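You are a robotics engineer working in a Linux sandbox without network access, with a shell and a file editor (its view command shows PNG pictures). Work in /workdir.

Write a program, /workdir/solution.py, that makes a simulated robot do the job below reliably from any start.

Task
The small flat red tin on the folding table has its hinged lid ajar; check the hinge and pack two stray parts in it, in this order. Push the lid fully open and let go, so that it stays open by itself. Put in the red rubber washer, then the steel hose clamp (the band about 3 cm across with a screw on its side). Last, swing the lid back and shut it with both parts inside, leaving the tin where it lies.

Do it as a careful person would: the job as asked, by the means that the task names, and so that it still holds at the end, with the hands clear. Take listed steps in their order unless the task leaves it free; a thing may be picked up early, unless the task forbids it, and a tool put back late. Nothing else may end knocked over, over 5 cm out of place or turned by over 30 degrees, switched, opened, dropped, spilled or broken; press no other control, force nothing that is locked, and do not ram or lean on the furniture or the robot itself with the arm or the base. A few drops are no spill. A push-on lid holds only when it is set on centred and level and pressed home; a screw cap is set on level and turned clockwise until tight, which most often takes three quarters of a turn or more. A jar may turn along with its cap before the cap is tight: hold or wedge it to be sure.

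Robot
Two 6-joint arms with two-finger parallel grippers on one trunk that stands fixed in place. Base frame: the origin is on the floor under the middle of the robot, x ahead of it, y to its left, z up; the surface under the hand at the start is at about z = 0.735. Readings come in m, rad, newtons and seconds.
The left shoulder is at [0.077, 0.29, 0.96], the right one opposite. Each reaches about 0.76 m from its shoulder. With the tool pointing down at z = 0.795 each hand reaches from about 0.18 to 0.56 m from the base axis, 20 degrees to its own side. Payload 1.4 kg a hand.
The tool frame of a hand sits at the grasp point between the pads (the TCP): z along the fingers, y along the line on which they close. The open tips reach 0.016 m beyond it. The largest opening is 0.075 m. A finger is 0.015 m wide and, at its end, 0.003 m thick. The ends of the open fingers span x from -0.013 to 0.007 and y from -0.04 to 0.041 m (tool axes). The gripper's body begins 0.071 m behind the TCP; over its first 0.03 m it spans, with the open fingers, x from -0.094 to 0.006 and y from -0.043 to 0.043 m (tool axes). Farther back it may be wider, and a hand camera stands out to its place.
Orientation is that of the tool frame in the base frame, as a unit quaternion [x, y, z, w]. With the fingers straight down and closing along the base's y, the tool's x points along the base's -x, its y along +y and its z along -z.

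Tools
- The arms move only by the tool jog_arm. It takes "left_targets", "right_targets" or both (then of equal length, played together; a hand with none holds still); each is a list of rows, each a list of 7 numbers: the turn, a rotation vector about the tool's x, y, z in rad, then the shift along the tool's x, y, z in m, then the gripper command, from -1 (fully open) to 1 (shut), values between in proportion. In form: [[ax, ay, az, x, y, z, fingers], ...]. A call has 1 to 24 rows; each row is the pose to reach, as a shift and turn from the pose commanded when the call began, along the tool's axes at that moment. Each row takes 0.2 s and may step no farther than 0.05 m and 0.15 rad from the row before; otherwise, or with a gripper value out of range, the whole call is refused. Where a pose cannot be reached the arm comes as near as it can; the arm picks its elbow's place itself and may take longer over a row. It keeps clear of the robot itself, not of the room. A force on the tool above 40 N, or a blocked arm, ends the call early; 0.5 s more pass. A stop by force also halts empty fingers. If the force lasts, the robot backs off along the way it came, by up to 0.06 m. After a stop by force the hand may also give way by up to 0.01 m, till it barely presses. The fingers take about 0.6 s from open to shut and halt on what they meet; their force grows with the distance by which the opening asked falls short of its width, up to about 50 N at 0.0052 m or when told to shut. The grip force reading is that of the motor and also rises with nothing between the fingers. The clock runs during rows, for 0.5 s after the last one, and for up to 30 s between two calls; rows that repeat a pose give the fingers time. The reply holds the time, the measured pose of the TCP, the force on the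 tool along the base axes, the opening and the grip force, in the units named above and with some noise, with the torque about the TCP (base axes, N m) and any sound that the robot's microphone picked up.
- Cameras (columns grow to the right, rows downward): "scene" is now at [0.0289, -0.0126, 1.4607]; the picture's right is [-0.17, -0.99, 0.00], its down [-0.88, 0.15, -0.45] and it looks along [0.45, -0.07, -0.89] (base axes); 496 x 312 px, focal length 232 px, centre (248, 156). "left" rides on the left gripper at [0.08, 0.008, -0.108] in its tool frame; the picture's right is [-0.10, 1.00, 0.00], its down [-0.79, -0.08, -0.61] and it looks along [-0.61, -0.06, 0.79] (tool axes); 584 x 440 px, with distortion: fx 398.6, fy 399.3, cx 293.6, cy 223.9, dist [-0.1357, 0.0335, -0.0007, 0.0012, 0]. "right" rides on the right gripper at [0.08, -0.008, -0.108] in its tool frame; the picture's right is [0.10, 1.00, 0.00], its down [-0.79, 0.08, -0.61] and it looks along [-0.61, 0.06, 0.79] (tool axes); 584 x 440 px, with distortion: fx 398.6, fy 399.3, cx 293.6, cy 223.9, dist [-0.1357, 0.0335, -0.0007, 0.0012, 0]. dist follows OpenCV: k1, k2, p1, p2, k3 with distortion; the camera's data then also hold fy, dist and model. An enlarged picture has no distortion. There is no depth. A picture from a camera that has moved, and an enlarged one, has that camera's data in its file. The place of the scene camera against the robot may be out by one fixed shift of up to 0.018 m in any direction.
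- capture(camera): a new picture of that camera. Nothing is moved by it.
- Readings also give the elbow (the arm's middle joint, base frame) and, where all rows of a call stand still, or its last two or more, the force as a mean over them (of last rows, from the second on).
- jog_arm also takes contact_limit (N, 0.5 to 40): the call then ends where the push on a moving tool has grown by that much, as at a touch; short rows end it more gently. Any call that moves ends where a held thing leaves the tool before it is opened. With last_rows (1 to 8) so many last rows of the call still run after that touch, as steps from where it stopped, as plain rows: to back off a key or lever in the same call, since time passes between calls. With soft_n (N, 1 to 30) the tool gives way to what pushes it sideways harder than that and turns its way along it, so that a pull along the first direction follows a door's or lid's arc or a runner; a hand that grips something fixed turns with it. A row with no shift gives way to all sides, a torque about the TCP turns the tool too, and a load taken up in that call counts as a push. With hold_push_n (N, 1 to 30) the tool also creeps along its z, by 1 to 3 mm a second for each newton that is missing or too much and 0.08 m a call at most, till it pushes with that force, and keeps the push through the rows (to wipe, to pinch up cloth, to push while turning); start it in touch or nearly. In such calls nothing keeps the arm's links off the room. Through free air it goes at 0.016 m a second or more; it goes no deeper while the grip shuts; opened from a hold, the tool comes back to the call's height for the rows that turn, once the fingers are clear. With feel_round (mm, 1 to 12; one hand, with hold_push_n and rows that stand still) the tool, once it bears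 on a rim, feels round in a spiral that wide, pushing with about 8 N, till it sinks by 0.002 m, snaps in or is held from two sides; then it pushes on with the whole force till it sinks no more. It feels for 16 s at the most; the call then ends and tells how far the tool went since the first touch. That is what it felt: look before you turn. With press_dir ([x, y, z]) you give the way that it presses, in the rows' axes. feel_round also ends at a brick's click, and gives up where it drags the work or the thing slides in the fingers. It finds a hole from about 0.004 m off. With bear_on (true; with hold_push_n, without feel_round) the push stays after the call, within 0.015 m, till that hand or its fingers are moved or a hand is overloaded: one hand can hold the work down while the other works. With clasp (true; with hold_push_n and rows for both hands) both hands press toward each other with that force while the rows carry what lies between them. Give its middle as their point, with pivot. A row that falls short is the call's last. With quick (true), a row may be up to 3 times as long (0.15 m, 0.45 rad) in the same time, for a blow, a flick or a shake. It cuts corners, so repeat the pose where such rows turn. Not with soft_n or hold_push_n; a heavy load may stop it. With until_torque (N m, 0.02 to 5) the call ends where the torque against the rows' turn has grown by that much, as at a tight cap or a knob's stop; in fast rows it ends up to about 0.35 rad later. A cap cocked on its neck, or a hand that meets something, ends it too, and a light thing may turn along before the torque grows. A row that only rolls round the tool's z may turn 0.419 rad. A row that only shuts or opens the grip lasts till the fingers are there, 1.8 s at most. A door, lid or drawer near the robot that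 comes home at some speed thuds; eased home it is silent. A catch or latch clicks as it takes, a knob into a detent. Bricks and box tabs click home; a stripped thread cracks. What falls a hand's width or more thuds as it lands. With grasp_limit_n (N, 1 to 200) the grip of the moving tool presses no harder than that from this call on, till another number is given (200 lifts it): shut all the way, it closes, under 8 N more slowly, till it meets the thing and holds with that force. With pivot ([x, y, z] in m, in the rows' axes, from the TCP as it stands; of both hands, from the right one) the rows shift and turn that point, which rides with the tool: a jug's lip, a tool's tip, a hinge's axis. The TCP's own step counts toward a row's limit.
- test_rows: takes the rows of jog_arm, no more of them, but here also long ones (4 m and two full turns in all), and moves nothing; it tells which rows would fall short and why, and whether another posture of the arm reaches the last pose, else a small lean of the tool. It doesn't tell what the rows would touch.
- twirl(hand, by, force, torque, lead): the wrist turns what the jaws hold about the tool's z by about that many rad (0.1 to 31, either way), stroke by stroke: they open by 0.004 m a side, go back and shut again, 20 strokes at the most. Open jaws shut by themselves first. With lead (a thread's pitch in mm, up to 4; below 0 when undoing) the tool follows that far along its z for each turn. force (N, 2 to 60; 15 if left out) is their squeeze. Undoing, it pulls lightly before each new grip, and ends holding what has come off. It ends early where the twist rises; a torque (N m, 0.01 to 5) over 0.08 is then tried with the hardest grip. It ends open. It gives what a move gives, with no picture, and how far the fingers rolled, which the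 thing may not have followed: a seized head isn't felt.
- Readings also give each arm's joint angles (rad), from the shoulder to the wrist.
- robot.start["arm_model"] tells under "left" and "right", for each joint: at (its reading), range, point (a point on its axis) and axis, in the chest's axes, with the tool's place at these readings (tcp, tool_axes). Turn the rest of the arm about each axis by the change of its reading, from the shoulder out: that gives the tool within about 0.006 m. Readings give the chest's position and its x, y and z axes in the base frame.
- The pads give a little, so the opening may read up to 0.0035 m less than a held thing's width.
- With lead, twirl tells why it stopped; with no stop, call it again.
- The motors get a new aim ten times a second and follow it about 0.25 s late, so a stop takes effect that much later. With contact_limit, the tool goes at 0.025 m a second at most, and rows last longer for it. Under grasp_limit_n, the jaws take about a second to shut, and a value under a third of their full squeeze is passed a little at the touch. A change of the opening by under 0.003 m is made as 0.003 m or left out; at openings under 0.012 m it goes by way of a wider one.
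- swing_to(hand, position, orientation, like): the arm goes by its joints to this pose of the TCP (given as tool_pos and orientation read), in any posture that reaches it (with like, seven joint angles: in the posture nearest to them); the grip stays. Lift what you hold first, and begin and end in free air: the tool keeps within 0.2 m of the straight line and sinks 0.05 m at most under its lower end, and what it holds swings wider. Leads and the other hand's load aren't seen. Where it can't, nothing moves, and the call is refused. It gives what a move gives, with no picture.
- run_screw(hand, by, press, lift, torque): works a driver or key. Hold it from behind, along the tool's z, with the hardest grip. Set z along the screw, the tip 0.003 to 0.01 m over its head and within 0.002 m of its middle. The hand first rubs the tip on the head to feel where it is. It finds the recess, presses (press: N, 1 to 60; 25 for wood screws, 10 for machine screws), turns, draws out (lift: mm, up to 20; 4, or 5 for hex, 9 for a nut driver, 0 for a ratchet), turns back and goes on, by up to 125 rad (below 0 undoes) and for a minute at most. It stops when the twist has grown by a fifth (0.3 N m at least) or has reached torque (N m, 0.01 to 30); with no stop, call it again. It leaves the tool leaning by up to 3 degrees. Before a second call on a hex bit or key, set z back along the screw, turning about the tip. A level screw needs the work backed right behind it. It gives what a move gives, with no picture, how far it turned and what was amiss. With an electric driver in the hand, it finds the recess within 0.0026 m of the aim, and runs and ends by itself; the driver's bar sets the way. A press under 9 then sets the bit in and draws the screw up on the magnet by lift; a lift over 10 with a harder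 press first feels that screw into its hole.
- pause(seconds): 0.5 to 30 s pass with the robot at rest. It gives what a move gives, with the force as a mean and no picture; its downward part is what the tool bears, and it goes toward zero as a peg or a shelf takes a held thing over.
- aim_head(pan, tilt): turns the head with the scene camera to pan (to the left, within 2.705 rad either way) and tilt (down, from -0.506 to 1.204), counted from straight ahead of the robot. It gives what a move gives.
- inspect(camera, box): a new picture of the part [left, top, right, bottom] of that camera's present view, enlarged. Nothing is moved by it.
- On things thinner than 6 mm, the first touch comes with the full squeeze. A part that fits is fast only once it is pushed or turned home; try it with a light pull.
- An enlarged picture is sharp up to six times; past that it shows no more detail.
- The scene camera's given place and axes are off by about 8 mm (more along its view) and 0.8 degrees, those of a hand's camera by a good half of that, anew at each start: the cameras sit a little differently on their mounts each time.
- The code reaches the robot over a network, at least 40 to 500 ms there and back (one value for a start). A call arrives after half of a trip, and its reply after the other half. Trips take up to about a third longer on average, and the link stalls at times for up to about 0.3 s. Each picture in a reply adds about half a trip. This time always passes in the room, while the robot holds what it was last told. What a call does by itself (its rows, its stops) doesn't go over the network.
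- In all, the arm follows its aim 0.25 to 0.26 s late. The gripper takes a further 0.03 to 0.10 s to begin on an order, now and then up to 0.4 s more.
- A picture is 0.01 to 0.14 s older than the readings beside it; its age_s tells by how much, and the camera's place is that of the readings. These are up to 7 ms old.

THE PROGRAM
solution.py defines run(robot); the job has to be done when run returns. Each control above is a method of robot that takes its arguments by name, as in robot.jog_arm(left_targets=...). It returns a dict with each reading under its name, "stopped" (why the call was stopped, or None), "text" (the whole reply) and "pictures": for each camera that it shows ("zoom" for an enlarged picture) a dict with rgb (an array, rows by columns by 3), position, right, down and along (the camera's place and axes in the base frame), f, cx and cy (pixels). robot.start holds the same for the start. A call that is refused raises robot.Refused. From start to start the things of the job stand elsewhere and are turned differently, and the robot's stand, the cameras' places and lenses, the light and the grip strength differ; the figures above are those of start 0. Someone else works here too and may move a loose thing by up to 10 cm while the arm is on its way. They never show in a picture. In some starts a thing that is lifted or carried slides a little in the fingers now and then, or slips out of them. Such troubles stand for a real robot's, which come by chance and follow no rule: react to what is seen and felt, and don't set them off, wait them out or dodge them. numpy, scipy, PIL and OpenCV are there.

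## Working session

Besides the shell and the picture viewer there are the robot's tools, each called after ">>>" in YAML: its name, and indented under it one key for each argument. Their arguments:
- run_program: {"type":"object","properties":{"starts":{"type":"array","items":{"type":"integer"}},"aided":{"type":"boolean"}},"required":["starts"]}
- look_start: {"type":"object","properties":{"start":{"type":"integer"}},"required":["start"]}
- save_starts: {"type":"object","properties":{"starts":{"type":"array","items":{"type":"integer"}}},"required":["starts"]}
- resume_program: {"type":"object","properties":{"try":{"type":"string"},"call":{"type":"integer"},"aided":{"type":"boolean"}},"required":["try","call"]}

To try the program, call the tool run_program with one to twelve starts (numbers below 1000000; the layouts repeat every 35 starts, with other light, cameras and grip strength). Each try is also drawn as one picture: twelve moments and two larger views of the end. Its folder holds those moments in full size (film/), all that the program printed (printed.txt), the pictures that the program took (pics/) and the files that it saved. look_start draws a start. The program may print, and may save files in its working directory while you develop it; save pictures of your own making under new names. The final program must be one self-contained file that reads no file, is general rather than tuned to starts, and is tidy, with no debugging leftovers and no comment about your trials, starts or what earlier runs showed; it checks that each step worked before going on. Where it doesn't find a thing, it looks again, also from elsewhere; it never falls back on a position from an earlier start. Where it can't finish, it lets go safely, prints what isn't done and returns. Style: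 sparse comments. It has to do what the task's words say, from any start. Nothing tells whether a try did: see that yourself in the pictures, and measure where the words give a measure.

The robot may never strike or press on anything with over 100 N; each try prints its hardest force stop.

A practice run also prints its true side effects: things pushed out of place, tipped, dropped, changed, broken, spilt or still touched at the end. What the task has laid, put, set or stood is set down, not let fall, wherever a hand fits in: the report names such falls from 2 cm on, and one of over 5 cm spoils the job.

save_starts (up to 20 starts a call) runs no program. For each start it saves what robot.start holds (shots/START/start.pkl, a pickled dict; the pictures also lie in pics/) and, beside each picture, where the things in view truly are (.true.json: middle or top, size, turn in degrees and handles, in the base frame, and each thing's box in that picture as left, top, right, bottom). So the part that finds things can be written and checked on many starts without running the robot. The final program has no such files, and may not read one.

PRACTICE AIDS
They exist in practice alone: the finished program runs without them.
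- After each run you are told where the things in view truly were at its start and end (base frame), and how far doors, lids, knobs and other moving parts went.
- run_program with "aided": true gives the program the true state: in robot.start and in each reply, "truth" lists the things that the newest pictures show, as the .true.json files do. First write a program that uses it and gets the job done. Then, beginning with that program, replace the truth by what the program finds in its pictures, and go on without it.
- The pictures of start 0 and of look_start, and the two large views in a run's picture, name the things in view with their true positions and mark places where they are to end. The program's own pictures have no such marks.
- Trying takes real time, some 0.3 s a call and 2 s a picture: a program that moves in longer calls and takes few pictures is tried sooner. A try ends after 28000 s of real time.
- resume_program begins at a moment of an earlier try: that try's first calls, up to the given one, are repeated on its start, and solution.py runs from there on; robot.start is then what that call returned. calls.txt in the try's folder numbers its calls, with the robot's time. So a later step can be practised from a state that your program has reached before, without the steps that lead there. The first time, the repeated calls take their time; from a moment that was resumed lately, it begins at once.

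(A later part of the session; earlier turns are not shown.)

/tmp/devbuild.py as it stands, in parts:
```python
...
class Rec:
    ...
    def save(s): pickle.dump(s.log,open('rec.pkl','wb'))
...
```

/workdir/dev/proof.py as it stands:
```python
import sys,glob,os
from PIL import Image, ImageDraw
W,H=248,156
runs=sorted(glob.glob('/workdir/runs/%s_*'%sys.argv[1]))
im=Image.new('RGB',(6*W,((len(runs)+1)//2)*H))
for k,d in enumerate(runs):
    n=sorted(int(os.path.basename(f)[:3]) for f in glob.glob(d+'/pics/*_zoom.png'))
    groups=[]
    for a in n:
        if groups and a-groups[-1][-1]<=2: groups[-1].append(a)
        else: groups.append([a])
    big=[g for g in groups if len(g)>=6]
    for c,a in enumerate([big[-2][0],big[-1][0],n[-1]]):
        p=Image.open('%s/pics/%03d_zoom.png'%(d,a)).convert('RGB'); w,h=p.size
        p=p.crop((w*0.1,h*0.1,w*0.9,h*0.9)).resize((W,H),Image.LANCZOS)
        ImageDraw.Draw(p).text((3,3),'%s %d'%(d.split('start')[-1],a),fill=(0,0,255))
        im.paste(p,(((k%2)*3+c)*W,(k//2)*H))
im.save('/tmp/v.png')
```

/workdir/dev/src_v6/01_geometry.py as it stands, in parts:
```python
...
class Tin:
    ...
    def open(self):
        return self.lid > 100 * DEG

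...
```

View /tmp/v.png

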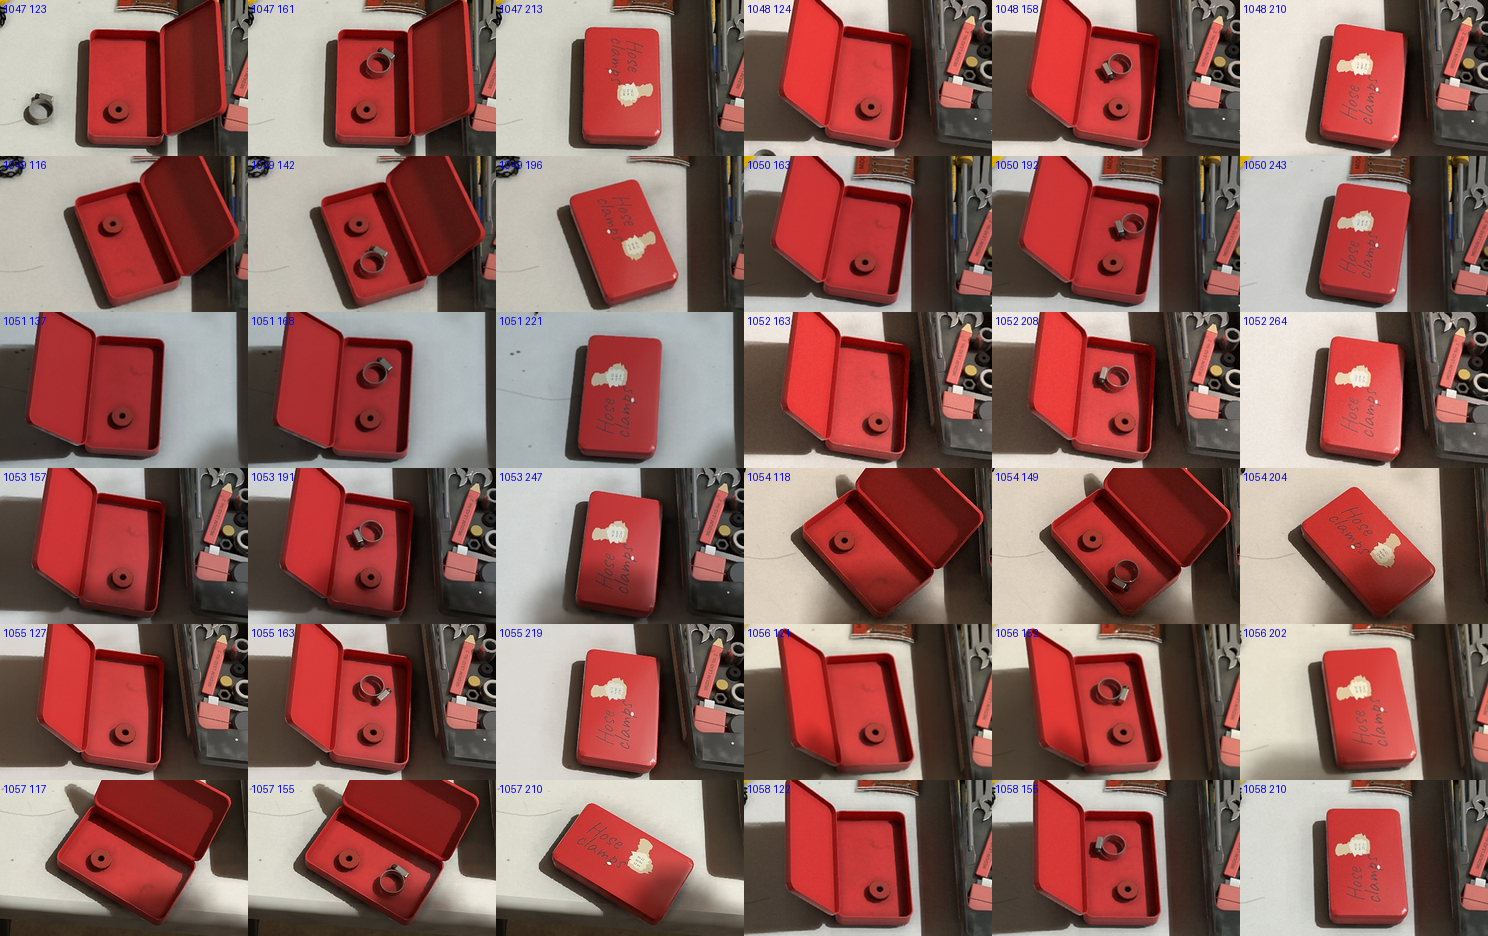

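>>> run_program:
  starts: [1059,1060,1062,1063,1064,1065,1066,1067,1068,1069,1078,1096]

```text
start 1059: the program ran to its end; ended at 323 s after 177 calls; force stops 0; side effects: none; picture: runs/047_start1059/film.png
truly, at the start (base frame, m): red tin lid middle [0.462, -0.022, 0.781], turned to 44.7 degrees (shut 0.0, open 130.0); new washer middle [0.397, 0.109, 0.738], turned 175.0 degrees; hose clamp tin middle [0.458, -0.033, 0.744], turned -19.0 degrees; hose clamp middle [0.314, 0.132, 0.739], turned -39.0 degrees; rubber eraser block middle [0.415, -0.166, 0.747], turned -10.0 degrees; rubber stopper middle [0.413, -0.199, 0.746], turned 0.0 degrees; square key middle [0.436, -0.184, 0.742], turned -101.0 degrees; dark nut middle [0.448, -0.183, 0.741], turned 0.0 degrees; steel coupler middle [0.452, -0.202, 0.744], turned 0.0 degrees; brass slug middle [0.464, -0.185, 0.741], turned 0.0 degrees; flux brush middle [0.477, -0.145, 0.741], turned 3.0 degrees; carpenter pencil middle [0.479, -0.175, 0.741], turned -18.0 degrees; rubber washer middle [0.48, -0.2, 0.74], turned 0.0 degrees; large socket middle [0.499, -0.201, 0.748], turned 0.0 degrees; green cap middle [0.424, -0.319, 0.744], turned 0.0 degrees; flapper chain middle [0.515, 0.088, 0.738], turned -90.0 degrees
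truly, at the end (base frame, m): red tin lid middle [0.458, -0.033, 0.755], turned to -0.0 degrees (shut 0.0, open 130.0); new washer middle [0.438, -0.022, 0.742], turned 155.0 degrees; hose clamp tin middle [0.458, -0.033, 0.744], turned -19.0 degrees; hose clamp middle [0.476, -0.054, 0.743], turned -113.0 degrees; left tool box latch middle [0.357, -0.485, 0.924], turned to 84.0 degrees (shut 0.0, open 100.0); parts dish middle [0.472, -0.465, 0.83], turned 1.0 degrees; green cap middle [0.424, -0.319, 0.744], turned 0.0 degrees; bagged brass nuts middle [0.478, -0.522, 0.825], turned 1.0 degrees; pocket screwdriver middle [0.483, -0.307, 0.744], turned -4.0 degrees; rubber stopper middle [0.413, -0.199, 0.746], turned 0.0 degrees; steel spacer middle [0.497, -0.325, 0.741], turned 0.0 degrees; steel ferrule middle [0.495, -0.296, 0.742], turned 0.0 degrees; steel coupler middle [0.452, -0.202, 0.744], turned 0.0 degrees; rubber eraser block middle [0.415, -0.166, 0.747], turned -10.0 degrees; square key middle [0.436, -0.184, 0.742], turned -101.0 degrees; dark nut middle [0.448, -0.183, 0.741], turned 0.0 degrees
truly, parts that move: red tin lid turns from 0 (shut) to 130 (open) degrees: 44.7 at the start, -0 to 130 on the way, -0 at the end; left tool box latch turns from 0 (shut) to 100 (open) degrees: 84 at the start, 84 to 84 on the way, 84 at the end; large roller wheel turns from 0 (shut) to 360 (open) degrees: 0.7 at the start, 0.7 to 0.7 on the way, 0.7 at the end
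Done: both parts are in the tin and its lid is shut.

start 1060: the program ran to its end; ended at 411 s after 181 calls; force stops 0; side effects: none; picture: runs/047_start1060/film.png
truly, at the start (base frame, m): red tin lid middle [0.338, -0.044, 0.781], turned to 44.7 degrees (shut 0.0, open 130.0); new washer middle [0.295, 0.074, 0.738], turned -18.0 degrees; hose clamp tin middle [0.331, -0.035, 0.744], turned -142.0 degrees; hose clamp middle [0.368, 0.132, 0.739], turned -64.0 degrees; rubber eraser block middle [0.365, -0.166, 0.747], turned -10.0 degrees; rubber stopper middle [0.363, -0.199, 0.746], turned 0.0 degrees; square key middle [0.386, -0.184, 0.742], turned -101.0 degrees; steel coupler middle [0.402, -0.202, 0.744], turned 0.0 degrees; dark nut middle [0.398, -0.183, 0.741], turned 0.0 degrees; brass slug middle [0.414, -0.185, 0.741], turned 0.0 degrees; carpenter pencil middle [0.429, -0.175, 0.741], turned -18.0 degrees; flux brush middle [0.427, -0.145, 0.741], turned 3.0 degrees; rubber washer middle [0.43, -0.2, 0.74], turned 0.0 degrees; large socket middle [0.449, -0.201, 0.748], turned 0.0 degrees; pocket screwdriver middle [0.433, -0.307, 0.744], turned -4.0 degrees; green cap middle [0.374, -0.319, 0.744], turned 0.0 degrees
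truly, at the end (base frame, m): red tin lid middle [0.33, -0.036, 0.755], turned to -0.0 degrees (shut 0.0, open 130.0); new washer middle [0.349, -0.025, 0.742], turned -40.0 degrees; hose clamp tin middle [0.33, -0.036, 0.744], turned -142.0 degrees; hose clamp middle [0.307, -0.047, 0.743], turned -63.0 degrees; left tool box latch middle [0.307, -0.485, 0.924], turned to 84.0 degrees (shut 0.0, open 100.0); screw packet middle [0.419, -0.454, 0.825], turned 4.0 degrees; parts dish middle [0.422, -0.465, 0.83], turned 1.0 degrees; cotter pin middle [0.439, -0.48, 0.822], turned 13.0 degrees; green cap middle [0.374, -0.319, 0.744], turned 0.0 degrees; bagged brass nuts middle [0.428, -0.522, 0.825], turned 1.0 degrees; pocket screwdriver middle [0.433, -0.307, 0.744], turned -4.0 degrees; rubber stopper middle [0.363, -0.199, 0.746], turned 0.0 degrees; steel spacer middle [0.447, -0.325, 0.741], turned 0.0 degrees; steel ferrule middle [0.445, -0.296, 0.742], turned 0.0 degrees; steel coupler middle [0.402, -0.202, 0.744], turned 0.0 degrees; rivet sachet middle [0.537, -0.475, 0.845], turned -98.0 degrees
truly, parts that move: red tin lid turns from 0 (shut) to 130 (open) degrees: 44.7 at the start, -0 to 130 on the way, -0 at the end; left tool box latch turns from 0 (shut) to 100 (open) degrees: 84 at the start, 84 to 84 on the way, 84 at the end; large roller wheel turns from 0 (shut) to 360 (open) degrees: 0.7 at the start, 0.7 to 0.7 on the way, 0.7 at the end
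Backing off: the washer is not where it was
Done: both parts are in the tin and its lid is shut.

start 1062: the program ran to its end; ended at 413 s after 248 calls; force stops 0; side effects: none; picture: runs/047_start1062/film.png
truly, at the start (base frame, m): red tin lid middle [0.426, -0.123, 0.781], turned to 45.0 degrees (shut 0.0, open 130.0); new washer middle [0.435, -0.049, 0.738], turned -51.0 degrees; hose clamp tin middle [0.425, -0.134, 0.744], turned -5.0 degrees; hose clamp middle [0.355, 0.125, 0.739], turned 138.0 degrees; rubber eraser block middle [0.415, -0.216, 0.747], turned -10.0 degrees; rubber stopper middle [0.413, -0.249, 0.746], turned 0.0 degrees; square key middle [0.436, -0.234, 0.742], turned -101.0 degrees; steel coupler middle [0.452, -0.252, 0.744], turned 0.0 degrees; dark nut middle [0.448, -0.233, 0.741], turned 0.0 degrees; brass slug middle [0.464, -0.235, 0.741], turned 0.0 degrees; carpenter pencil middle [0.479, -0.225, 0.741], turned -18.0 degrees; flux brush middle [0.477, -0.195, 0.741], turned 3.0 degrees; rubber washer middle [0.48, -0.25, 0.74], turned 0.0 degrees; large socket middle [0.499, -0.251, 0.748], turned 0.0 degrees; green cap middle [0.424, -0.369, 0.744], turned 0.0 degrees; left tool box latch middle [0.357, -0.535, 0.924], turned to 84.0 degrees (shut 0.0, open 100.0)
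truly, at the end (base frame, m): red tin lid middle [0.427, -0.133, 0.755], turned to -0.0 degrees (shut 0.0, open 130.0); new washer middle [0.399, -0.13, 0.742], turned -55.0 degrees; hose clamp tin middle [0.427, -0.133, 0.744], turned -5.0 degrees; hose clamp middle [0.449, -0.13, 0.743], turned 98.0 degrees; left tool box latch middle [0.357, -0.535, 0.924], turned to 84.0 degrees (shut 0.0, open 100.0); green cap middle [0.424, -0.369, 0.744], turned 0.0 degrees; rubber stopper middle [0.413, -0.249, 0.746], turned 0.0 degrees; parts dish middle [0.472, -0.515, 0.83], turned 1.0 degrees; rubber eraser block middle [0.415, -0.216, 0.747], turned -10.0 degrees; pocket screwdriver middle [0.483, -0.357, 0.744], turned -4.0 degrees; steel coupler middle [0.452, -0.252, 0.744], turned 0.0 degrees; square key middle [0.436, -0.234, 0.742], turned -101.0 degrees; dark nut middle [0.448, -0.233, 0.741], turned 0.0 degrees; brass slug middle [0.464, -0.235, 0.741], turned 0.0 degrees; steel ferrule middle [0.495, -0.346, 0.742], turned 0.0 degrees; rubber washer middle [0.48, -0.25, 0.74], turned 0.0 degrees
truly, parts that move: red tin lid turns from 0 (shut) to 130 (open) degrees: 45 at the start, -0 to 130 on the way, -0 at the end; left tool box latch turns from 0 (shut) to 100 (open) degrees: 84 at the start, 84 to 84 on the way, 84 at the end; large roller wheel turns from 0 (shut) to 360 (open) degrees: 0.7 at the start, 0.7 to 0.7 on the way, 0.7 at the end; small roller wheel turns from 0 (shut) to 360 (open) degrees: 0.4 at the start, 0.4 to 0.4 on the way, 0.4 at the end
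Backing off: the washer is not in the fingers
Done: both parts are in the tin and its lid is shut.

start 1063: the program ran to its end; ended at 361 s after 210 calls; force stops 0; side effects: none; picture: runs/047_start1063/film.png
truly, at the start (base frame, m): red tin lid middle [0.366, -0.024, 0.781], turned to 44.7 degrees (shut 0.0, open 130.0); new washer middle [0.311, 0.155, 0.738], turned 109.0 degrees; hose clamp tin middle [0.369, -0.035, 0.744], turned 14.0 degrees; hose clamp middle [0.374, 0.194, 0.739], turned -71.0 degrees; rubber eraser block middle [0.365, -0.166, 0.747], turned -10.0 degrees; rubber stopper middle [0.363, -0.199, 0.746], turned 0.0 degrees; square key middle [0.386, -0.184, 0.742], turned -101.0 degrees; dark nut middle [0.398, -0.183, 0.741], turned 0.0 degrees; steel coupler middle [0.402, -0.202, 0.744], turned 0.0 degrees; brass slug middle [0.414, -0.185, 0.741], turned 0.0 degrees; flux brush middle [0.427, -0.145, 0.741], turned 3.0 degrees; carpenter pencil middle [0.429, -0.175, 0.741], turned -18.0 degrees; rubber washer middle [0.43, -0.2, 0.74], turned 0.0 degrees; large socket middle [0.449, -0.201, 0.748], turned 0.0 degrees; green cap middle [0.374, -0.319, 0.744], turned 0.0 degrees; flapper chain middle [0.465, 0.088, 0.738], turned -90.0 degrees
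truly, at the end (base frame, m): red tin lid middle [0.369, -0.034, 0.755], turned to -0.0 degrees (shut 0.0, open 130.0); hose clamp tin middle [0.369, -0.034, 0.744], turned 15.0 degrees; left tool box latch middle [0.307, -0.485, 0.924], turned to 84.0 degrees (shut 0.0, open 100.0); screw packet middle [0.419, -0.454, 0.825], turned 4.0 degrees; parts dish middle [0.422, -0.465, 0.83], turned 1.0 degrees; cotter pin middle [0.439, -0.48, 0.822], turned 13.0 degrees; green cap middle [0.374, -0.319, 0.744], turned 0.0 degrees; bagged brass nuts middle [0.428, -0.522, 0.825], turned 1.0 degrees; pocket screwdriver middle [0.433, -0.307, 0.744], turned -4.0 degrees; rubber stopper middle [0.363, -0.199, 0.746], turned 0.0 degrees; steel spacer middle [0.447, -0.325, 0.741], turned 0.0 degrees; steel ferrule middle [0.445, -0.296, 0.742], turned 0.0 degrees; steel coupler middle [0.402, -0.202, 0.744], turned 0.0 degrees; rivet sachet middle [0.537, -0.475, 0.845], turned -98.0 degrees; putty tub lid middle [0.538, -0.471, 0.841], turned 0.0 degrees; rubber eraser block middle [0.365, -0.166, 0.747], turned -10.0 degrees
truly, parts that move: red tin lid turns from 0 (shut) to 130 (open) degrees: 44.7 at the start, -0 to 130 on the way, -0 at the end; left tool box latch turns from 0 (shut) to 100 (open) degrees: 84 at the start, 84 to 84 on the way, 84 at the end; large roller wheel turns from 0 (shut) to 360 (open) degrees: 0.7 at the start, 0.7 to 0.7 on the way, 0.7 at the end
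Backing off: the washer is not where it was
Done: both parts are in the tin and its lid is shut.

start 1064: the program ran to its end; ended at 320 s after 174 calls; force stops 0; side effects: none; picture: runs/047_start1064/film.png
truly, at the start (base frame, m): red tin lid middle [0.405, -0.061, 0.781], turned to 44.7 degrees (shut 0.0, open 130.0); new washer middle [0.31, 0.055, 0.738], turned 172.0 degrees; hose clamp tin middle [0.401, -0.05, 0.744], turned -161.0 degrees; hose clamp middle [0.431, 0.043, 0.739], turned -54.0 degrees; rubber eraser block middle [0.365, -0.166, 0.747], turned -10.0 degrees; rubber stopper middle [0.363, -0.199, 0.746], turned 0.0 degrees; square key middle [0.386, -0.184, 0.742], turned -101.0 degrees; dark nut middle [0.398, -0.183, 0.741], turned 0.0 degrees; steel coupler middle [0.402, -0.202, 0.744], turned 0.0 degrees; brass slug middle [0.414, -0.185, 0.741], turned 0.0 degrees; flux brush middle [0.427, -0.145, 0.741], turned 3.0 degrees; carpenter pencil middle [0.429, -0.175, 0.741], turned -18.0 degrees; rubber washer middle [0.43, -0.2, 0.74], turned 0.0 degrees; large socket middle [0.449, -0.201, 0.748], turned 0.0 degrees; yellow pencil middle [0.512, -0.141, 0.744], turned -177.0 degrees; pocket screwdriver middle [0.433, -0.307, 0.744], turned -4.0 degrees
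truly, at the end (base frame, m): red tin lid middle [0.402, -0.049, 0.755], turned to -0.0 degrees (shut 0.0, open 130.0); new washer middle [0.379, -0.062, 0.742], turned 154.0 degrees; hose clamp tin middle [0.402, -0.049, 0.744], turned -161.0 degrees; hose clamp middle [0.423, -0.039, 0.743], turned -63.0 degrees; left tool box latch middle [0.307, -0.485, 0.924], turned to 84.0 degrees (shut 0.0, open 100.0); screw packet middle [0.419, -0.454, 0.825], turned 4.0 degrees; parts dish middle [0.422, -0.465, 0.83], turned 1.0 degrees; cotter pin middle [0.439, -0.48, 0.822], turned 13.0 degrees; green cap middle [0.373, -0.319, 0.744], turned 0.0 degrees; bagged brass nuts middle [0.428, -0.522, 0.825], turned 1.0 degrees; pocket screwdriver middle [0.433, -0.307, 0.744], turned -4.0 degrees; rubber stopper middle [0.363, -0.199, 0.746], turned 0.0 degrees; steel spacer middle [0.447, -0.325, 0.741], turned 0.0 degrees; steel ferrule middle [0.445, -0.296, 0.742], turned 0.0 degrees; rivet sachet middle [0.537, -0.475, 0.845], turned -98.0 degrees; steel coupler middle [0.402, -0.202, 0.744], turned 0.0 degrees
truly, parts that move: red tin lid turns from 0 (shut) to 130 (open) degrees: 44.7 at the start, -0 to 130 on the way, -0 at the end; left tool box latch turns from 0 (shut) to 100 (open) degrees: 84 at the start, 84 to 84 on the way, 84 at the end; large roller wheel turns from 0 (shut) to 360 (open) degrees: 0.7 at the start, 0.7 to 0.7 on the way, 0.7 at the end
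Done: both parts are in the tin and its lid is shut.

start 1065: the program ran to its end; ended at 353 s after 191 calls; force stops 0; side effects: none; picture: runs/047_start1065/film.png
truly, at the start (base frame, m): red tin lid middle [0.426, -0.073, 0.781], turned to 45.0 degrees (shut 0.0, open 130.0); new washer middle [0.406, 0.061, 0.738], turned -56.0 degrees; hose clamp tin middle [0.425, -0.084, 0.744], turned -5.0 degrees; hose clamp middle [0.355, 0.144, 0.739], turned -1.0 degrees; rubber eraser block middle [0.415, -0.166, 0.747], turned -10.0 degrees; rubber stopper middle [0.413, -0.199, 0.746], turned 0.0 degrees; square key middle [0.436, -0.184, 0.742], turned -101.0 degrees; flapper chain middle [0.515, 0.088, 0.738], turned -90.0 degrees; dark nut middle [0.448, -0.183, 0.741], turned 0.0 degrees; steel coupler middle [0.452, -0.202, 0.744], turned 0.0 degrees; brass slug middle [0.464, -0.185, 0.741], turned 0.0 degrees; flux brush middle [0.477, -0.145, 0.741], turned 3.0 degrees; carpenter pencil middle [0.479, -0.175, 0.741], turned -18.0 degrees; rubber washer middle [0.48, -0.2, 0.74], turned 0.0 degrees; large socket middle [0.499, -0.201, 0.748], turned 0.0 degrees; green cap middle [0.424, -0.319, 0.744], turned 0.0 degrees
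truly, at the end (base frame, m): red tin lid middle [0.426, -0.084, 0.755], turned to -0.0 degrees (shut 0.0, open 130.0); new washer middle [0.399, -0.087, 0.742], turned -104.0 degrees; hose clamp tin middle [0.426, -0.084, 0.744], turned -5.0 degrees; left tool box latch middle [0.357, -0.485, 0.924], turned to 84.0 degrees (shut 0.0, open 100.0); parts dish middle [0.472, -0.465, 0.83], turned 1.0 degrees; green cap middle [0.424, -0.319, 0.744], turned 0.0 degrees; bagged brass nuts middle [0.478, -0.522, 0.825], turned 1.0 degrees; pocket screwdriver middle [0.483, -0.307, 0.744], turned -4.0 degrees; rubber stopper middle [0.413, -0.199, 0.746], turned 0.0 degrees; steel spacer middle [0.497, -0.325, 0.741], turned 0.0 degrees; steel ferrule middle [0.495, -0.296, 0.742], turned 0.0 degrees; steel coupler middle [0.452, -0.202, 0.744], turned 0.0 degrees; rubber eraser block middle [0.415, -0.166, 0.747], turned -10.0 degrees; square key middle [0.436, -0.184, 0.742], turned -101.0 degrees; dark nut middle [0.448, -0.183, 0.741], turned 0.0 degrees; bagged slip washers middle [0.472, -0.581, 0.826], turned 6.0 degrees
truly, parts that move: red tin lid turns from 0 (shut) to 130 (open) degrees: 45 at the start, -0 to 130 on the way, -0 at the end; large roller wheel turns from 0 (shut) to 360 (open) degrees: 0.7 at the start, 0.7 to 0.7 on the way, 0.7 at the end; left tool box latch turns from 0 (shut) to 100 (open) degrees: 84 at the start, 84 to 84 on the way, 84 at the end
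Done: both parts are in the tin and its lid is shut.

start 1066: the program ran to its end; ended at 629 s after 287 calls; force stops 0; side effects: none; picture: runs/047_start1066/film.png
truly, at the start (base frame, m): red tin lid middle [0.46, -0.028, 0.781], turned to 44.7 degrees (shut 0.0, open 130.0); new washer middle [0.44, 0.107, 0.738], turned -73.0 degrees; hose clamp tin middle [0.457, -0.039, 0.744], turned -16.0 degrees; hose clamp middle [0.391, 0.107, 0.739], turned 61.0 degrees; rubber eraser block middle [0.465, -0.166, 0.747], turned -10.0 degrees; rubber stopper middle [0.463, -0.199, 0.746], turned 0.0 degrees; square key middle [0.486, -0.184, 0.742], turned -101.0 degrees; dark nut middle [0.498, -0.183, 0.741], turned 0.0 degrees; steel coupler middle [0.502, -0.202, 0.744], turned 0.0 degrees; brass slug middle [0.514, -0.185, 0.741], turned 0.0 degrees; flux brush middle [0.527, -0.145, 0.741], turned 3.0 degrees; carpenter pencil middle [0.529, -0.175, 0.741], turned -18.0 degrees; rubber washer middle [0.53, -0.2, 0.74], turned 0.0 degrees; large socket middle [0.549, -0.201, 0.748], turned 0.0 degrees; green cap middle [0.474, -0.319, 0.744], turned 0.0 degrees; pocket screwdriver middle [0.533, -0.307, 0.744], turned -4.0 degrees
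truly, at the end (base frame, m): red tin lid middle [0.458, -0.038, 0.755], turned to -0.0 degrees (shut 0.0, open 130.0); new washer middle [0.434, -0.042, 0.742], turned -95.0 degrees; hose clamp tin middle [0.458, -0.038, 0.744], turned -16.0 degrees; hose clamp middle [0.483, -0.042, 0.743], turned 35.0 degrees; left tool box latch middle [0.407, -0.485, 0.924], turned to 84.0 degrees (shut 0.0, open 100.0); parts dish middle [0.522, -0.465, 0.83], turned 1.0 degrees; green cap middle [0.474, -0.319, 0.744], turned 0.0 degrees; rubber stopper middle [0.463, -0.199, 0.746], turned 0.0 degrees; pocket screwdriver middle [0.533, -0.307, 0.744], turned -4.0 degrees; rubber eraser block middle [0.465, -0.166, 0.747], turned -10.0 degrees; steel coupler middle [0.502, -0.202, 0.744], turned 0.0 degrees; square key middle [0.486, -0.184, 0.742], turned -101.0 degrees; steel ferrule middle [0.545, -0.296, 0.742], turned 0.0 degrees; steel spacer middle [0.547, -0.325, 0.741], turned 0.0 degrees; dark nut middle [0.498, -0.183, 0.741], turned 0.0 degrees; brass slug middle [0.514, -0.185, 0.741], turned 0.0 degrees
truly, parts that move: red tin lid turns from 0 (shut) to 130 (open) degrees: 44.7 at the start, -0 to 130 on the way, -0 at the end; left tool box latch turns from 0 (shut) to 100 (open) degrees: 84 at the start, 84 to 84 on the way, 84 at the end; large roller wheel turns from 0 (shut) to 360 (open) degrees: 0.7 at the start, 0.7 to 0.7 on the way, 0.7 at the end
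Backing off: the hose clamp is not where it was
Done: both parts are in the tin and its lid is shut.

start 1067: the program ran to its end; ended at 352 s after 204 calls; force stops 0; side effects: none; picture: runs/047_start1067/film.png
truly, at the start (base frame, m): red tin lid middle [0.462, -0.031, 0.781], turned to 44.7 degrees (shut 0.0, open 130.0); new washer middle [0.521, 0.185, 0.738], turned -32.0 degrees; hose clamp tin middle [0.464, -0.042, 0.744], turned 10.0 degrees; hose clamp middle [0.452, 0.067, 0.739], turned -104.0 degrees; rubber eraser block middle [0.465, -0.166, 0.747], turned -10.0 degrees; rubber stopper middle [0.463, -0.199, 0.746], turned 0.0 degrees; square key middle [0.486, -0.184, 0.742], turned -101.0 degrees; dark nut middle [0.498, -0.183, 0.741], turned 0.0 degrees; steel coupler middle [0.502, -0.202, 0.744], turned 0.0 degrees; brass slug middle [0.514, -0.185, 0.741], turned 0.0 degrees; flux brush middle [0.527, -0.145, 0.741], turned 3.0 degrees; carpenter pencil middle [0.529, -0.175, 0.741], turned -18.0 degrees; rubber washer middle [0.53, -0.2, 0.74], turned 0.0 degrees; large socket middle [0.549, -0.201, 0.748], turned 0.0 degrees; green cap middle [0.474, -0.319, 0.744], turned 0.0 degrees; flapper chain middle [0.565, 0.088, 0.738], turned -90.0 degrees
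truly, at the end (base frame, m): red tin lid middle [0.464, -0.041, 0.755], turned to -0.0 degrees (shut 0.0, open 130.0); new washer middle [0.44, -0.044, 0.742], turned -65.0 degrees; hose clamp tin middle [0.464, -0.041, 0.744], turned 10.0 degrees; hose clamp middle [0.489, -0.05, 0.743], turned -92.0 degrees; left tool box latch middle [0.407, -0.485, 0.924], turned to 84.0 degrees (shut 0.0, open 100.0); parts dish middle [0.522, -0.465, 0.83], turned 1.0 degrees; green cap middle [0.474, -0.319, 0.744], turned 0.0 degrees; rubber stopper middle [0.463, -0.199, 0.746], turned 0.0 degrees; pocket screwdriver middle [0.533, -0.307, 0.744], turned -4.0 degrees; bagged brass nuts middle [0.528, -0.522, 0.825], turned 1.0 degrees; rubber eraser block middle [0.465, -0.166, 0.747], turned -10.0 degrees; steel coupler middle [0.502, -0.202, 0.744], turned 0.0 degrees; square key middle [0.486, -0.184, 0.742], turned -101.0 degrees; steel ferrule middle [0.545, -0.296, 0.742], turned 0.0 degrees; steel spacer middle [0.547, -0.325, 0.741], turned 0.0 degrees; dark nut middle [0.498, -0.183, 0.741], turned 0.0 degrees
truly, parts that move: red tin lid turns from 0 (shut) to 130 (open) degrees: 44.7 at the start, -0 to 130 on the way, -0 at the end; left tool box latch turns from 0 (shut) to 100 (open) degrees: 84 at the start, 84 to 84 on the way, 84 at the end; large roller wheel turns from 0 (shut) to 360 (open) degrees: 0.7 at the start, 0.7 to 0.7 on the way, 0.7 at the end
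Done: both parts are in the tin and its lid is shut.

start 1068: the program ran to its end; ended at 685 s after 300 calls; force stops 0; side effects: none; picture: runs/047_start1068/film.png
truly, at the start (base frame, m): red tin lid middle [0.493, -0.02, 0.781], turned to 44.7 degrees (shut 0.0, open 130.0); new washer middle [0.476, 0.174, 0.738], turned -112.0 degrees; hose clamp tin middle [0.482, -0.024, 0.744], turned -69.0 degrees; hose clamp middle [0.501, 0.112, 0.739], turned 96.0 degrees; rubber eraser block middle [0.465, -0.166, 0.747], turned -10.0 degrees; rubber stopper middle [0.463, -0.199, 0.746], turned 0.0 degrees; square key middle [0.486, -0.184, 0.742], turned -101.0 degrees; dark nut middle [0.498, -0.183, 0.741], turned 0.0 degrees; steel coupler middle [0.502, -0.202, 0.744], turned 0.0 degrees; brass slug middle [0.514, -0.185, 0.741], turned 0.0 degrees; flux brush middle [0.527, -0.145, 0.741], turned 3.0 degrees; carpenter pencil middle [0.529, -0.175, 0.741], turned -18.0 degrees; rubber washer middle [0.53, -0.2, 0.74], turned 0.0 degrees; large socket middle [0.549, -0.201, 0.748], turned 0.0 degrees; green cap middle [0.474, -0.319, 0.744], turned 0.0 degrees; pocket screwdriver middle [0.533, -0.307, 0.744], turned -4.0 degrees
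truly, at the end (base frame, m): red tin lid middle [0.487, -0.023, 0.755], turned to -0.0 degrees (shut 0.0, open 130.0); new washer middle [0.47, -0.003, 0.742], turned -131.0 degrees; hose clamp tin middle [0.487, -0.023, 0.744], turned -66.0 degrees; hose clamp middle [0.496, -0.043, 0.743], turned 157.0 degrees; left tool box latch middle [0.407, -0.485, 0.924], turned to 84.0 degrees (shut 0.0, open 100.0); parts dish middle [0.522, -0.465, 0.83], turned 1.0 degrees; green cap middle [0.474, -0.319, 0.744], turned 0.0 degrees; rubber stopper middle [0.463, -0.199, 0.746], turned 0.0 degrees; pocket screwdriver middle [0.533, -0.307, 0.744], turned -4.0 degrees; bagged brass nuts middle [0.528, -0.522, 0.825], turned 1.0 degrees; rubber eraser block middle [0.465, -0.166, 0.747], turned -10.0 degrees; steel coupler middle [0.502, -0.202, 0.744], turned 0.0 degrees; square key middle [0.486, -0.184, 0.742], turned -101.0 degrees; steel ferrule middle [0.545, -0.296, 0.742], turned 0.0 degrees; steel spacer middle [0.547, -0.325, 0.741], turned 0.0 degrees; dark nut middle [0.498, -0.183, 0.741], turned 0.0 degrees
truly, parts that move: red tin lid turns from 0 (shut) to 130 (open) degrees: 44.7 at the start, -0 to 130 on the way, -0 at the end; left tool box latch turns from 0 (shut) to 100 (open) degrees: 84 at the start, 84 to 84 on the way, 84 at the end; large roller wheel turns from 0 (shut) to 360 (open) degrees: 0.7 at the start, 0.7 to 0.7 on the way, 0.7 at the end
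Backing off: the hose clamp is not where it was
Done: both parts are in the tin and its lid is shut.

start 1069: the program ran to its end; ended at 361 s after 184 calls; force stops 0; side effects: none; picture: runs/047_start1069/film.png
truly, at the start (base frame, m): red tin lid middle [0.383, -0.028, 0.781], turned to 44.7 degrees (shut 0.0, open 130.0); new washer middle [0.459, 0.124, 0.738], turned -10.0 degrees; hose clamp tin middle [0.384, -0.016, 0.744], turned 173.0 degrees; hose clamp middle [0.51, -0.016, 0.739], turned 26.0 degrees; rubber eraser block middle [0.415, -0.166, 0.747], turned -10.0 degrees; rubber stopper middle [0.413, -0.199, 0.746], turned 0.0 degrees; square key middle [0.436, -0.184, 0.742], turned -101.0 degrees; dark nut middle [0.448, -0.183, 0.741], turned 0.0 degrees; steel coupler middle [0.452, -0.202, 0.744], turned 0.0 degrees; brass slug middle [0.464, -0.185, 0.741], turned 0.0 degrees; carpenter pencil middle [0.479, -0.175, 0.741], turned -18.0 degrees; flux brush middle [0.477, -0.145, 0.741], turned 3.0 degrees; rubber washer middle [0.48, -0.2, 0.74], turned 0.0 degrees; large socket middle [0.499, -0.201, 0.748], turned 0.0 degrees; green cap middle [0.424, -0.319, 0.744], turned 0.0 degrees; pocket screwdriver middle [0.483, -0.307, 0.744], turned -4.0 degrees
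truly, at the end (base frame, m): red tin lid middle [0.377, -0.014, 0.755], turned to -0.0 degrees (shut 0.0, open 130.0); new washer middle [0.399, -0.009, 0.742], turned -26.0 degrees; hose clamp tin middle [0.377, -0.014, 0.744], turned 174.0 degrees; hose clamp middle [0.357, -0.009, 0.743], turned 69.0 degrees; left tool box latch middle [0.357, -0.485, 0.924], turned to 84.0 degrees (shut 0.0, open 100.0); parts dish middle [0.472, -0.465, 0.83], turned 1.0 degrees; green cap middle [0.424, -0.319, 0.744], turned 0.0 degrees; pocket screwdriver middle [0.483, -0.307, 0.744], turned -4.0 degrees; bagged brass nuts middle [0.478, -0.522, 0.825], turned 1.0 degrees; rubber stopper middle [0.413, -0.199, 0.746], turned 0.0 degrees; steel ferrule middle [0.495, -0.296, 0.742], turned 0.0 degrees; rubber eraser block middle [0.415, -0.166, 0.747], turned -10.0 degrees; steel coupler middle [0.452, -0.202, 0.744], turned 0.0 degrees; square key middle [0.436, -0.184, 0.742], turned -101.0 degrees; dark nut middle [0.448, -0.183, 0.741], turned 0.0 degrees; brass slug middle [0.464, -0.185, 0.741], turned 0.0 degrees
truly, parts that move: red tin lid turns from 0 (shut) to 130 (open) degrees: 44.7 at the start, -0 to 130 on the way, -0 at the end; left tool box latch turns from 0 (shut) to 100 (open) degrees: 84 at the start, 84 to 84 on the way, 84 at the end; large roller wheel turns from 0 (shut) to 360 (open) degrees: 0.7 at the start, 0.7 to 0.7 on the way, 0.7 at the end
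Done: both parts are in the tin and its lid is shut.

start 1078: the program ran to its end; ended at 351 s after 181 calls; force stops 0; side effects: none; picture: runs/047_start1078/film.png
truly, at the start (base frame, m): red tin lid middle [0.374, 0.038, 0.781], turned to 44.7 degrees (shut 0.0, open 130.0); new washer middle [0.471, 0.085, 0.738], turned -65.0 degrees; hose clamp tin middle [0.362, 0.038, 0.744], turned -90.0 degrees; hose clamp middle [0.327, 0.145, 0.739], turned 91.0 degrees; rubber eraser block middle [0.415, -0.166, 0.747], turned -10.0 degrees; rubber stopper middle [0.413, -0.199, 0.746], turned 0.0 degrees; flapper chain middle [0.515, 0.088, 0.738], turned -90.0 degrees; square key middle [0.436, -0.184, 0.742], turned -101.0 degrees; dark nut middle [0.448, -0.183, 0.741], turned 0.0 degrees; steel coupler middle [0.452, -0.202, 0.744], turned 0.0 degrees; bagged supply tube middle [0.596, 0.259, 0.745], turned -2.0 degrees; brass slug middle [0.464, -0.185, 0.741], turned 0.0 degrees; flux brush middle [0.477, -0.145, 0.741], turned 3.0 degrees; carpenter pencil middle [0.479, -0.175, 0.741], turned -18.0 degrees; toilet flapper middle [0.588, 0.09, 0.754], turned -23.0 degrees; rubber washer middle [0.48, -0.2, 0.74], turned 0.0 degrees
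truly, at the end (base frame, m): red tin lid middle [0.364, 0.037, 0.755], turned to -0.0 degrees (shut 0.0, open 130.0); new washer middle [0.353, 0.06, 0.742], turned -55.0 degrees; hose clamp tin middle [0.364, 0.037, 0.744], turned -89.0 degrees; hose clamp middle [0.367, 0.016, 0.743], turned 39.0 degrees; left tool box latch middle [0.357, -0.485, 0.924], turned to 84.0 degrees (shut 0.0, open 100.0); parts dish middle [0.472, -0.465, 0.83], turned 1.0 degrees; green cap middle [0.424, -0.319, 0.744], turned 0.0 degrees; cotter pin middle [0.489, -0.48, 0.822], turned 13.0 degrees; pocket screwdriver middle [0.483, -0.307, 0.744], turned -4.0 degrees; bagged brass nuts middle [0.478, -0.522, 0.825], turned 1.0 degrees; rubber stopper middle [0.413, -0.199, 0.746], turned 0.0 degrees; rubber eraser block middle [0.415, -0.166, 0.747], turned -10.0 degrees; steel ferrule middle [0.495, -0.296, 0.742], turned 0.0 degrees; steel coupler middle [0.452, -0.202, 0.744], turned 0.0 degrees; steel spacer middle [0.497, -0.325, 0.741], turned 0.0 degrees; square key middle [0.436, -0.184, 0.742], turned -101.0 degrees
truly, parts that move: red tin lid turns from 0 (shut) to 130 (open) degrees: 44.7 at the start, -0 to 130 on the way, -0 at the end; left tool box latch turns from 0 (shut) to 100 (open) degrees: 84 at the start, 84 to 84 on the way, 84 at the end; large roller wheel turns from 0 (shut) to 360 (open) degrees: 0.7 at the start, 0.7 to 0.7 on the way, 0.7 at the end
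Done: both parts are in the tin and its lid is shut.

start 1096: the program ran to its end; ended at 371 s after 184 calls; force stops 0; side effects: none; picture: runs/047_start1096/film.png
truly, at the start (base frame, m): red tin lid middle [0.375, 0.031, 0.781], turned to 44.6 degrees (shut 0.0, open 130.0); new washer middle [0.316, 0.156, 0.738], turned 169.0 degrees; hose clamp tin middle [0.367, 0.023, 0.744], turned -46.0 degrees; hose clamp middle [0.34, 0.211, 0.739], turned 131.0 degrees; left tool box latch middle [0.357, -0.434, 0.924], turned to 84.0 degrees (shut 0.0, open 100.0); parts dish middle [0.472, -0.415, 0.83], turned 1.0 degrees; bagged brass nuts middle [0.478, -0.472, 0.825], turned 1.0 degrees; fittings box middle [0.47, -0.5, 0.775], turned 0.0 degrees; green cap middle [0.424, -0.269, 0.744], turned 0.0 degrees; tool box middle [0.527, -0.582, 0.834], turned -90.0 degrees; pocket screwdriver middle [0.483, -0.257, 0.744], turned -4.0 degrees; rivet sachet middle [0.587, -0.425, 0.845], turned -98.0 degrees; putty tub lid middle [0.588, -0.421, 0.841], turned 0.0 degrees; steel spacer middle [0.497, -0.275, 0.741], turned 0.0 degrees; sealant can middle [0.58, -0.526, 0.826], turned 0.0 degrees; seal sachet middle [0.617, -0.425, 0.846], turned -99.0 degrees
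truly, at the end (base frame, m): red tin lid middle [0.367, 0.025, 0.755], turned to -0.0 degrees (shut 0.0, open 130.0); new washer middle [0.353, 0.042, 0.742], turned 156.0 degrees; hose clamp tin middle [0.367, 0.025, 0.744], turned -47.0 degrees; hose clamp middle [0.379, 0.004, 0.743], turned 88.0 degrees; left tool box latch middle [0.357, -0.434, 0.924], turned to 84.0 degrees (shut 0.0, open 100.0); parts dish middle [0.472, -0.415, 0.83], turned 1.0 degrees; bagged brass nuts middle [0.478, -0.472, 0.825], turned 1.0 degrees; green cap middle [0.424, -0.269, 0.744], turned 0.0 degrees; bagged slip washers middle [0.472, -0.531, 0.826], turned 6.0 degrees; pocket screwdriver middle [0.483, -0.257, 0.744], turned -4.0 degrees; fittings box middle [0.47, -0.5, 0.775], turned 0.0 degrees; rivet sachet middle [0.587, -0.425, 0.845], turned -98.0 degrees; steel spacer middle [0.497, -0.275, 0.741], turned 0.0 degrees; putty tub lid middle [0.588, -0.421, 0.841], turned 0.0 degrees; rubber stopper middle [0.413, -0.149, 0.746], turned 0.0 degrees; steel ferrule middle [0.495, -0.246, 0.742], turned 0.0 degrees
truly, parts that move: red tin lid turns from 0 (shut) to 130 (open) degrees: 44.6 at the start, -0 to 130 on the way, -0 at the end; left tool box latch turns from 0 (shut) to 100 (open) degrees: 84 at the start, 84 to 84 on the way, 84 at the end; large roller wheel turns from 0 (shut) to 360 (open) degrees: 0.7 at the start, 0.7 to 0.7 on the way, 0.7 at the end
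Backing off: the hose clamp is not where it was
Done: both parts are in the tin and its lid is shut.
```

```bash
cd /workdir; python dev/proof.py 047; cat > dev/story.py <<'E'
import glob,os,sys
from PIL import Image, ImageDraw
W,H=248,156
tiles=[]
for d in sys.argv[1:]:
    n=sorted(int(os.path.basename(f)[:3]) for f in glob.glob(d+'/pics/*_zoom.png'))
    groups=[]
    for a in n:
        if groups and a-groups[-1][-1]<=2: groups[-1].append(a)
        else: groups.append([a])
    for g in groups[2:]:
        a=g[0]
        p=Image.open('%s/pics/%03d_zoom.png'%(d,a)).convert('RGB').resize((W,H),Image.LANCZOS)
        ImageDraw.Draw(p).text((3,3),d[-4:]+' '+str(a),fill=(0,0,255)); tiles.append(p)
    while len(tiles)%6: tiles.append(Image.new('RGB',(W,H)))
im=Image.new('RGB',(6*W,len(tiles)//6*H))
for k,p in enumerate(tiles): im.paste(p,((k%6)*W,(k//6)*H))
im.save('/tmp/v2.png')
E
python dev/story.py runs/047_start1066 runs/047_start1068; mv /tmp/v2.png /tmp/v3.png; python dev/story.py runs/047_start1062; ls runs/047_start1062; head -5 runs/047_start1062/calls.txt | cut -c1-300
```

```text
calls.txt
film
film.png
pics
printed.txt
solution.py
1 2.1 s jog_arm
2 5.9 s jog_arm
3 7.2 s aim_head
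4 7.3 s capture
5 7.3 s inspect
```

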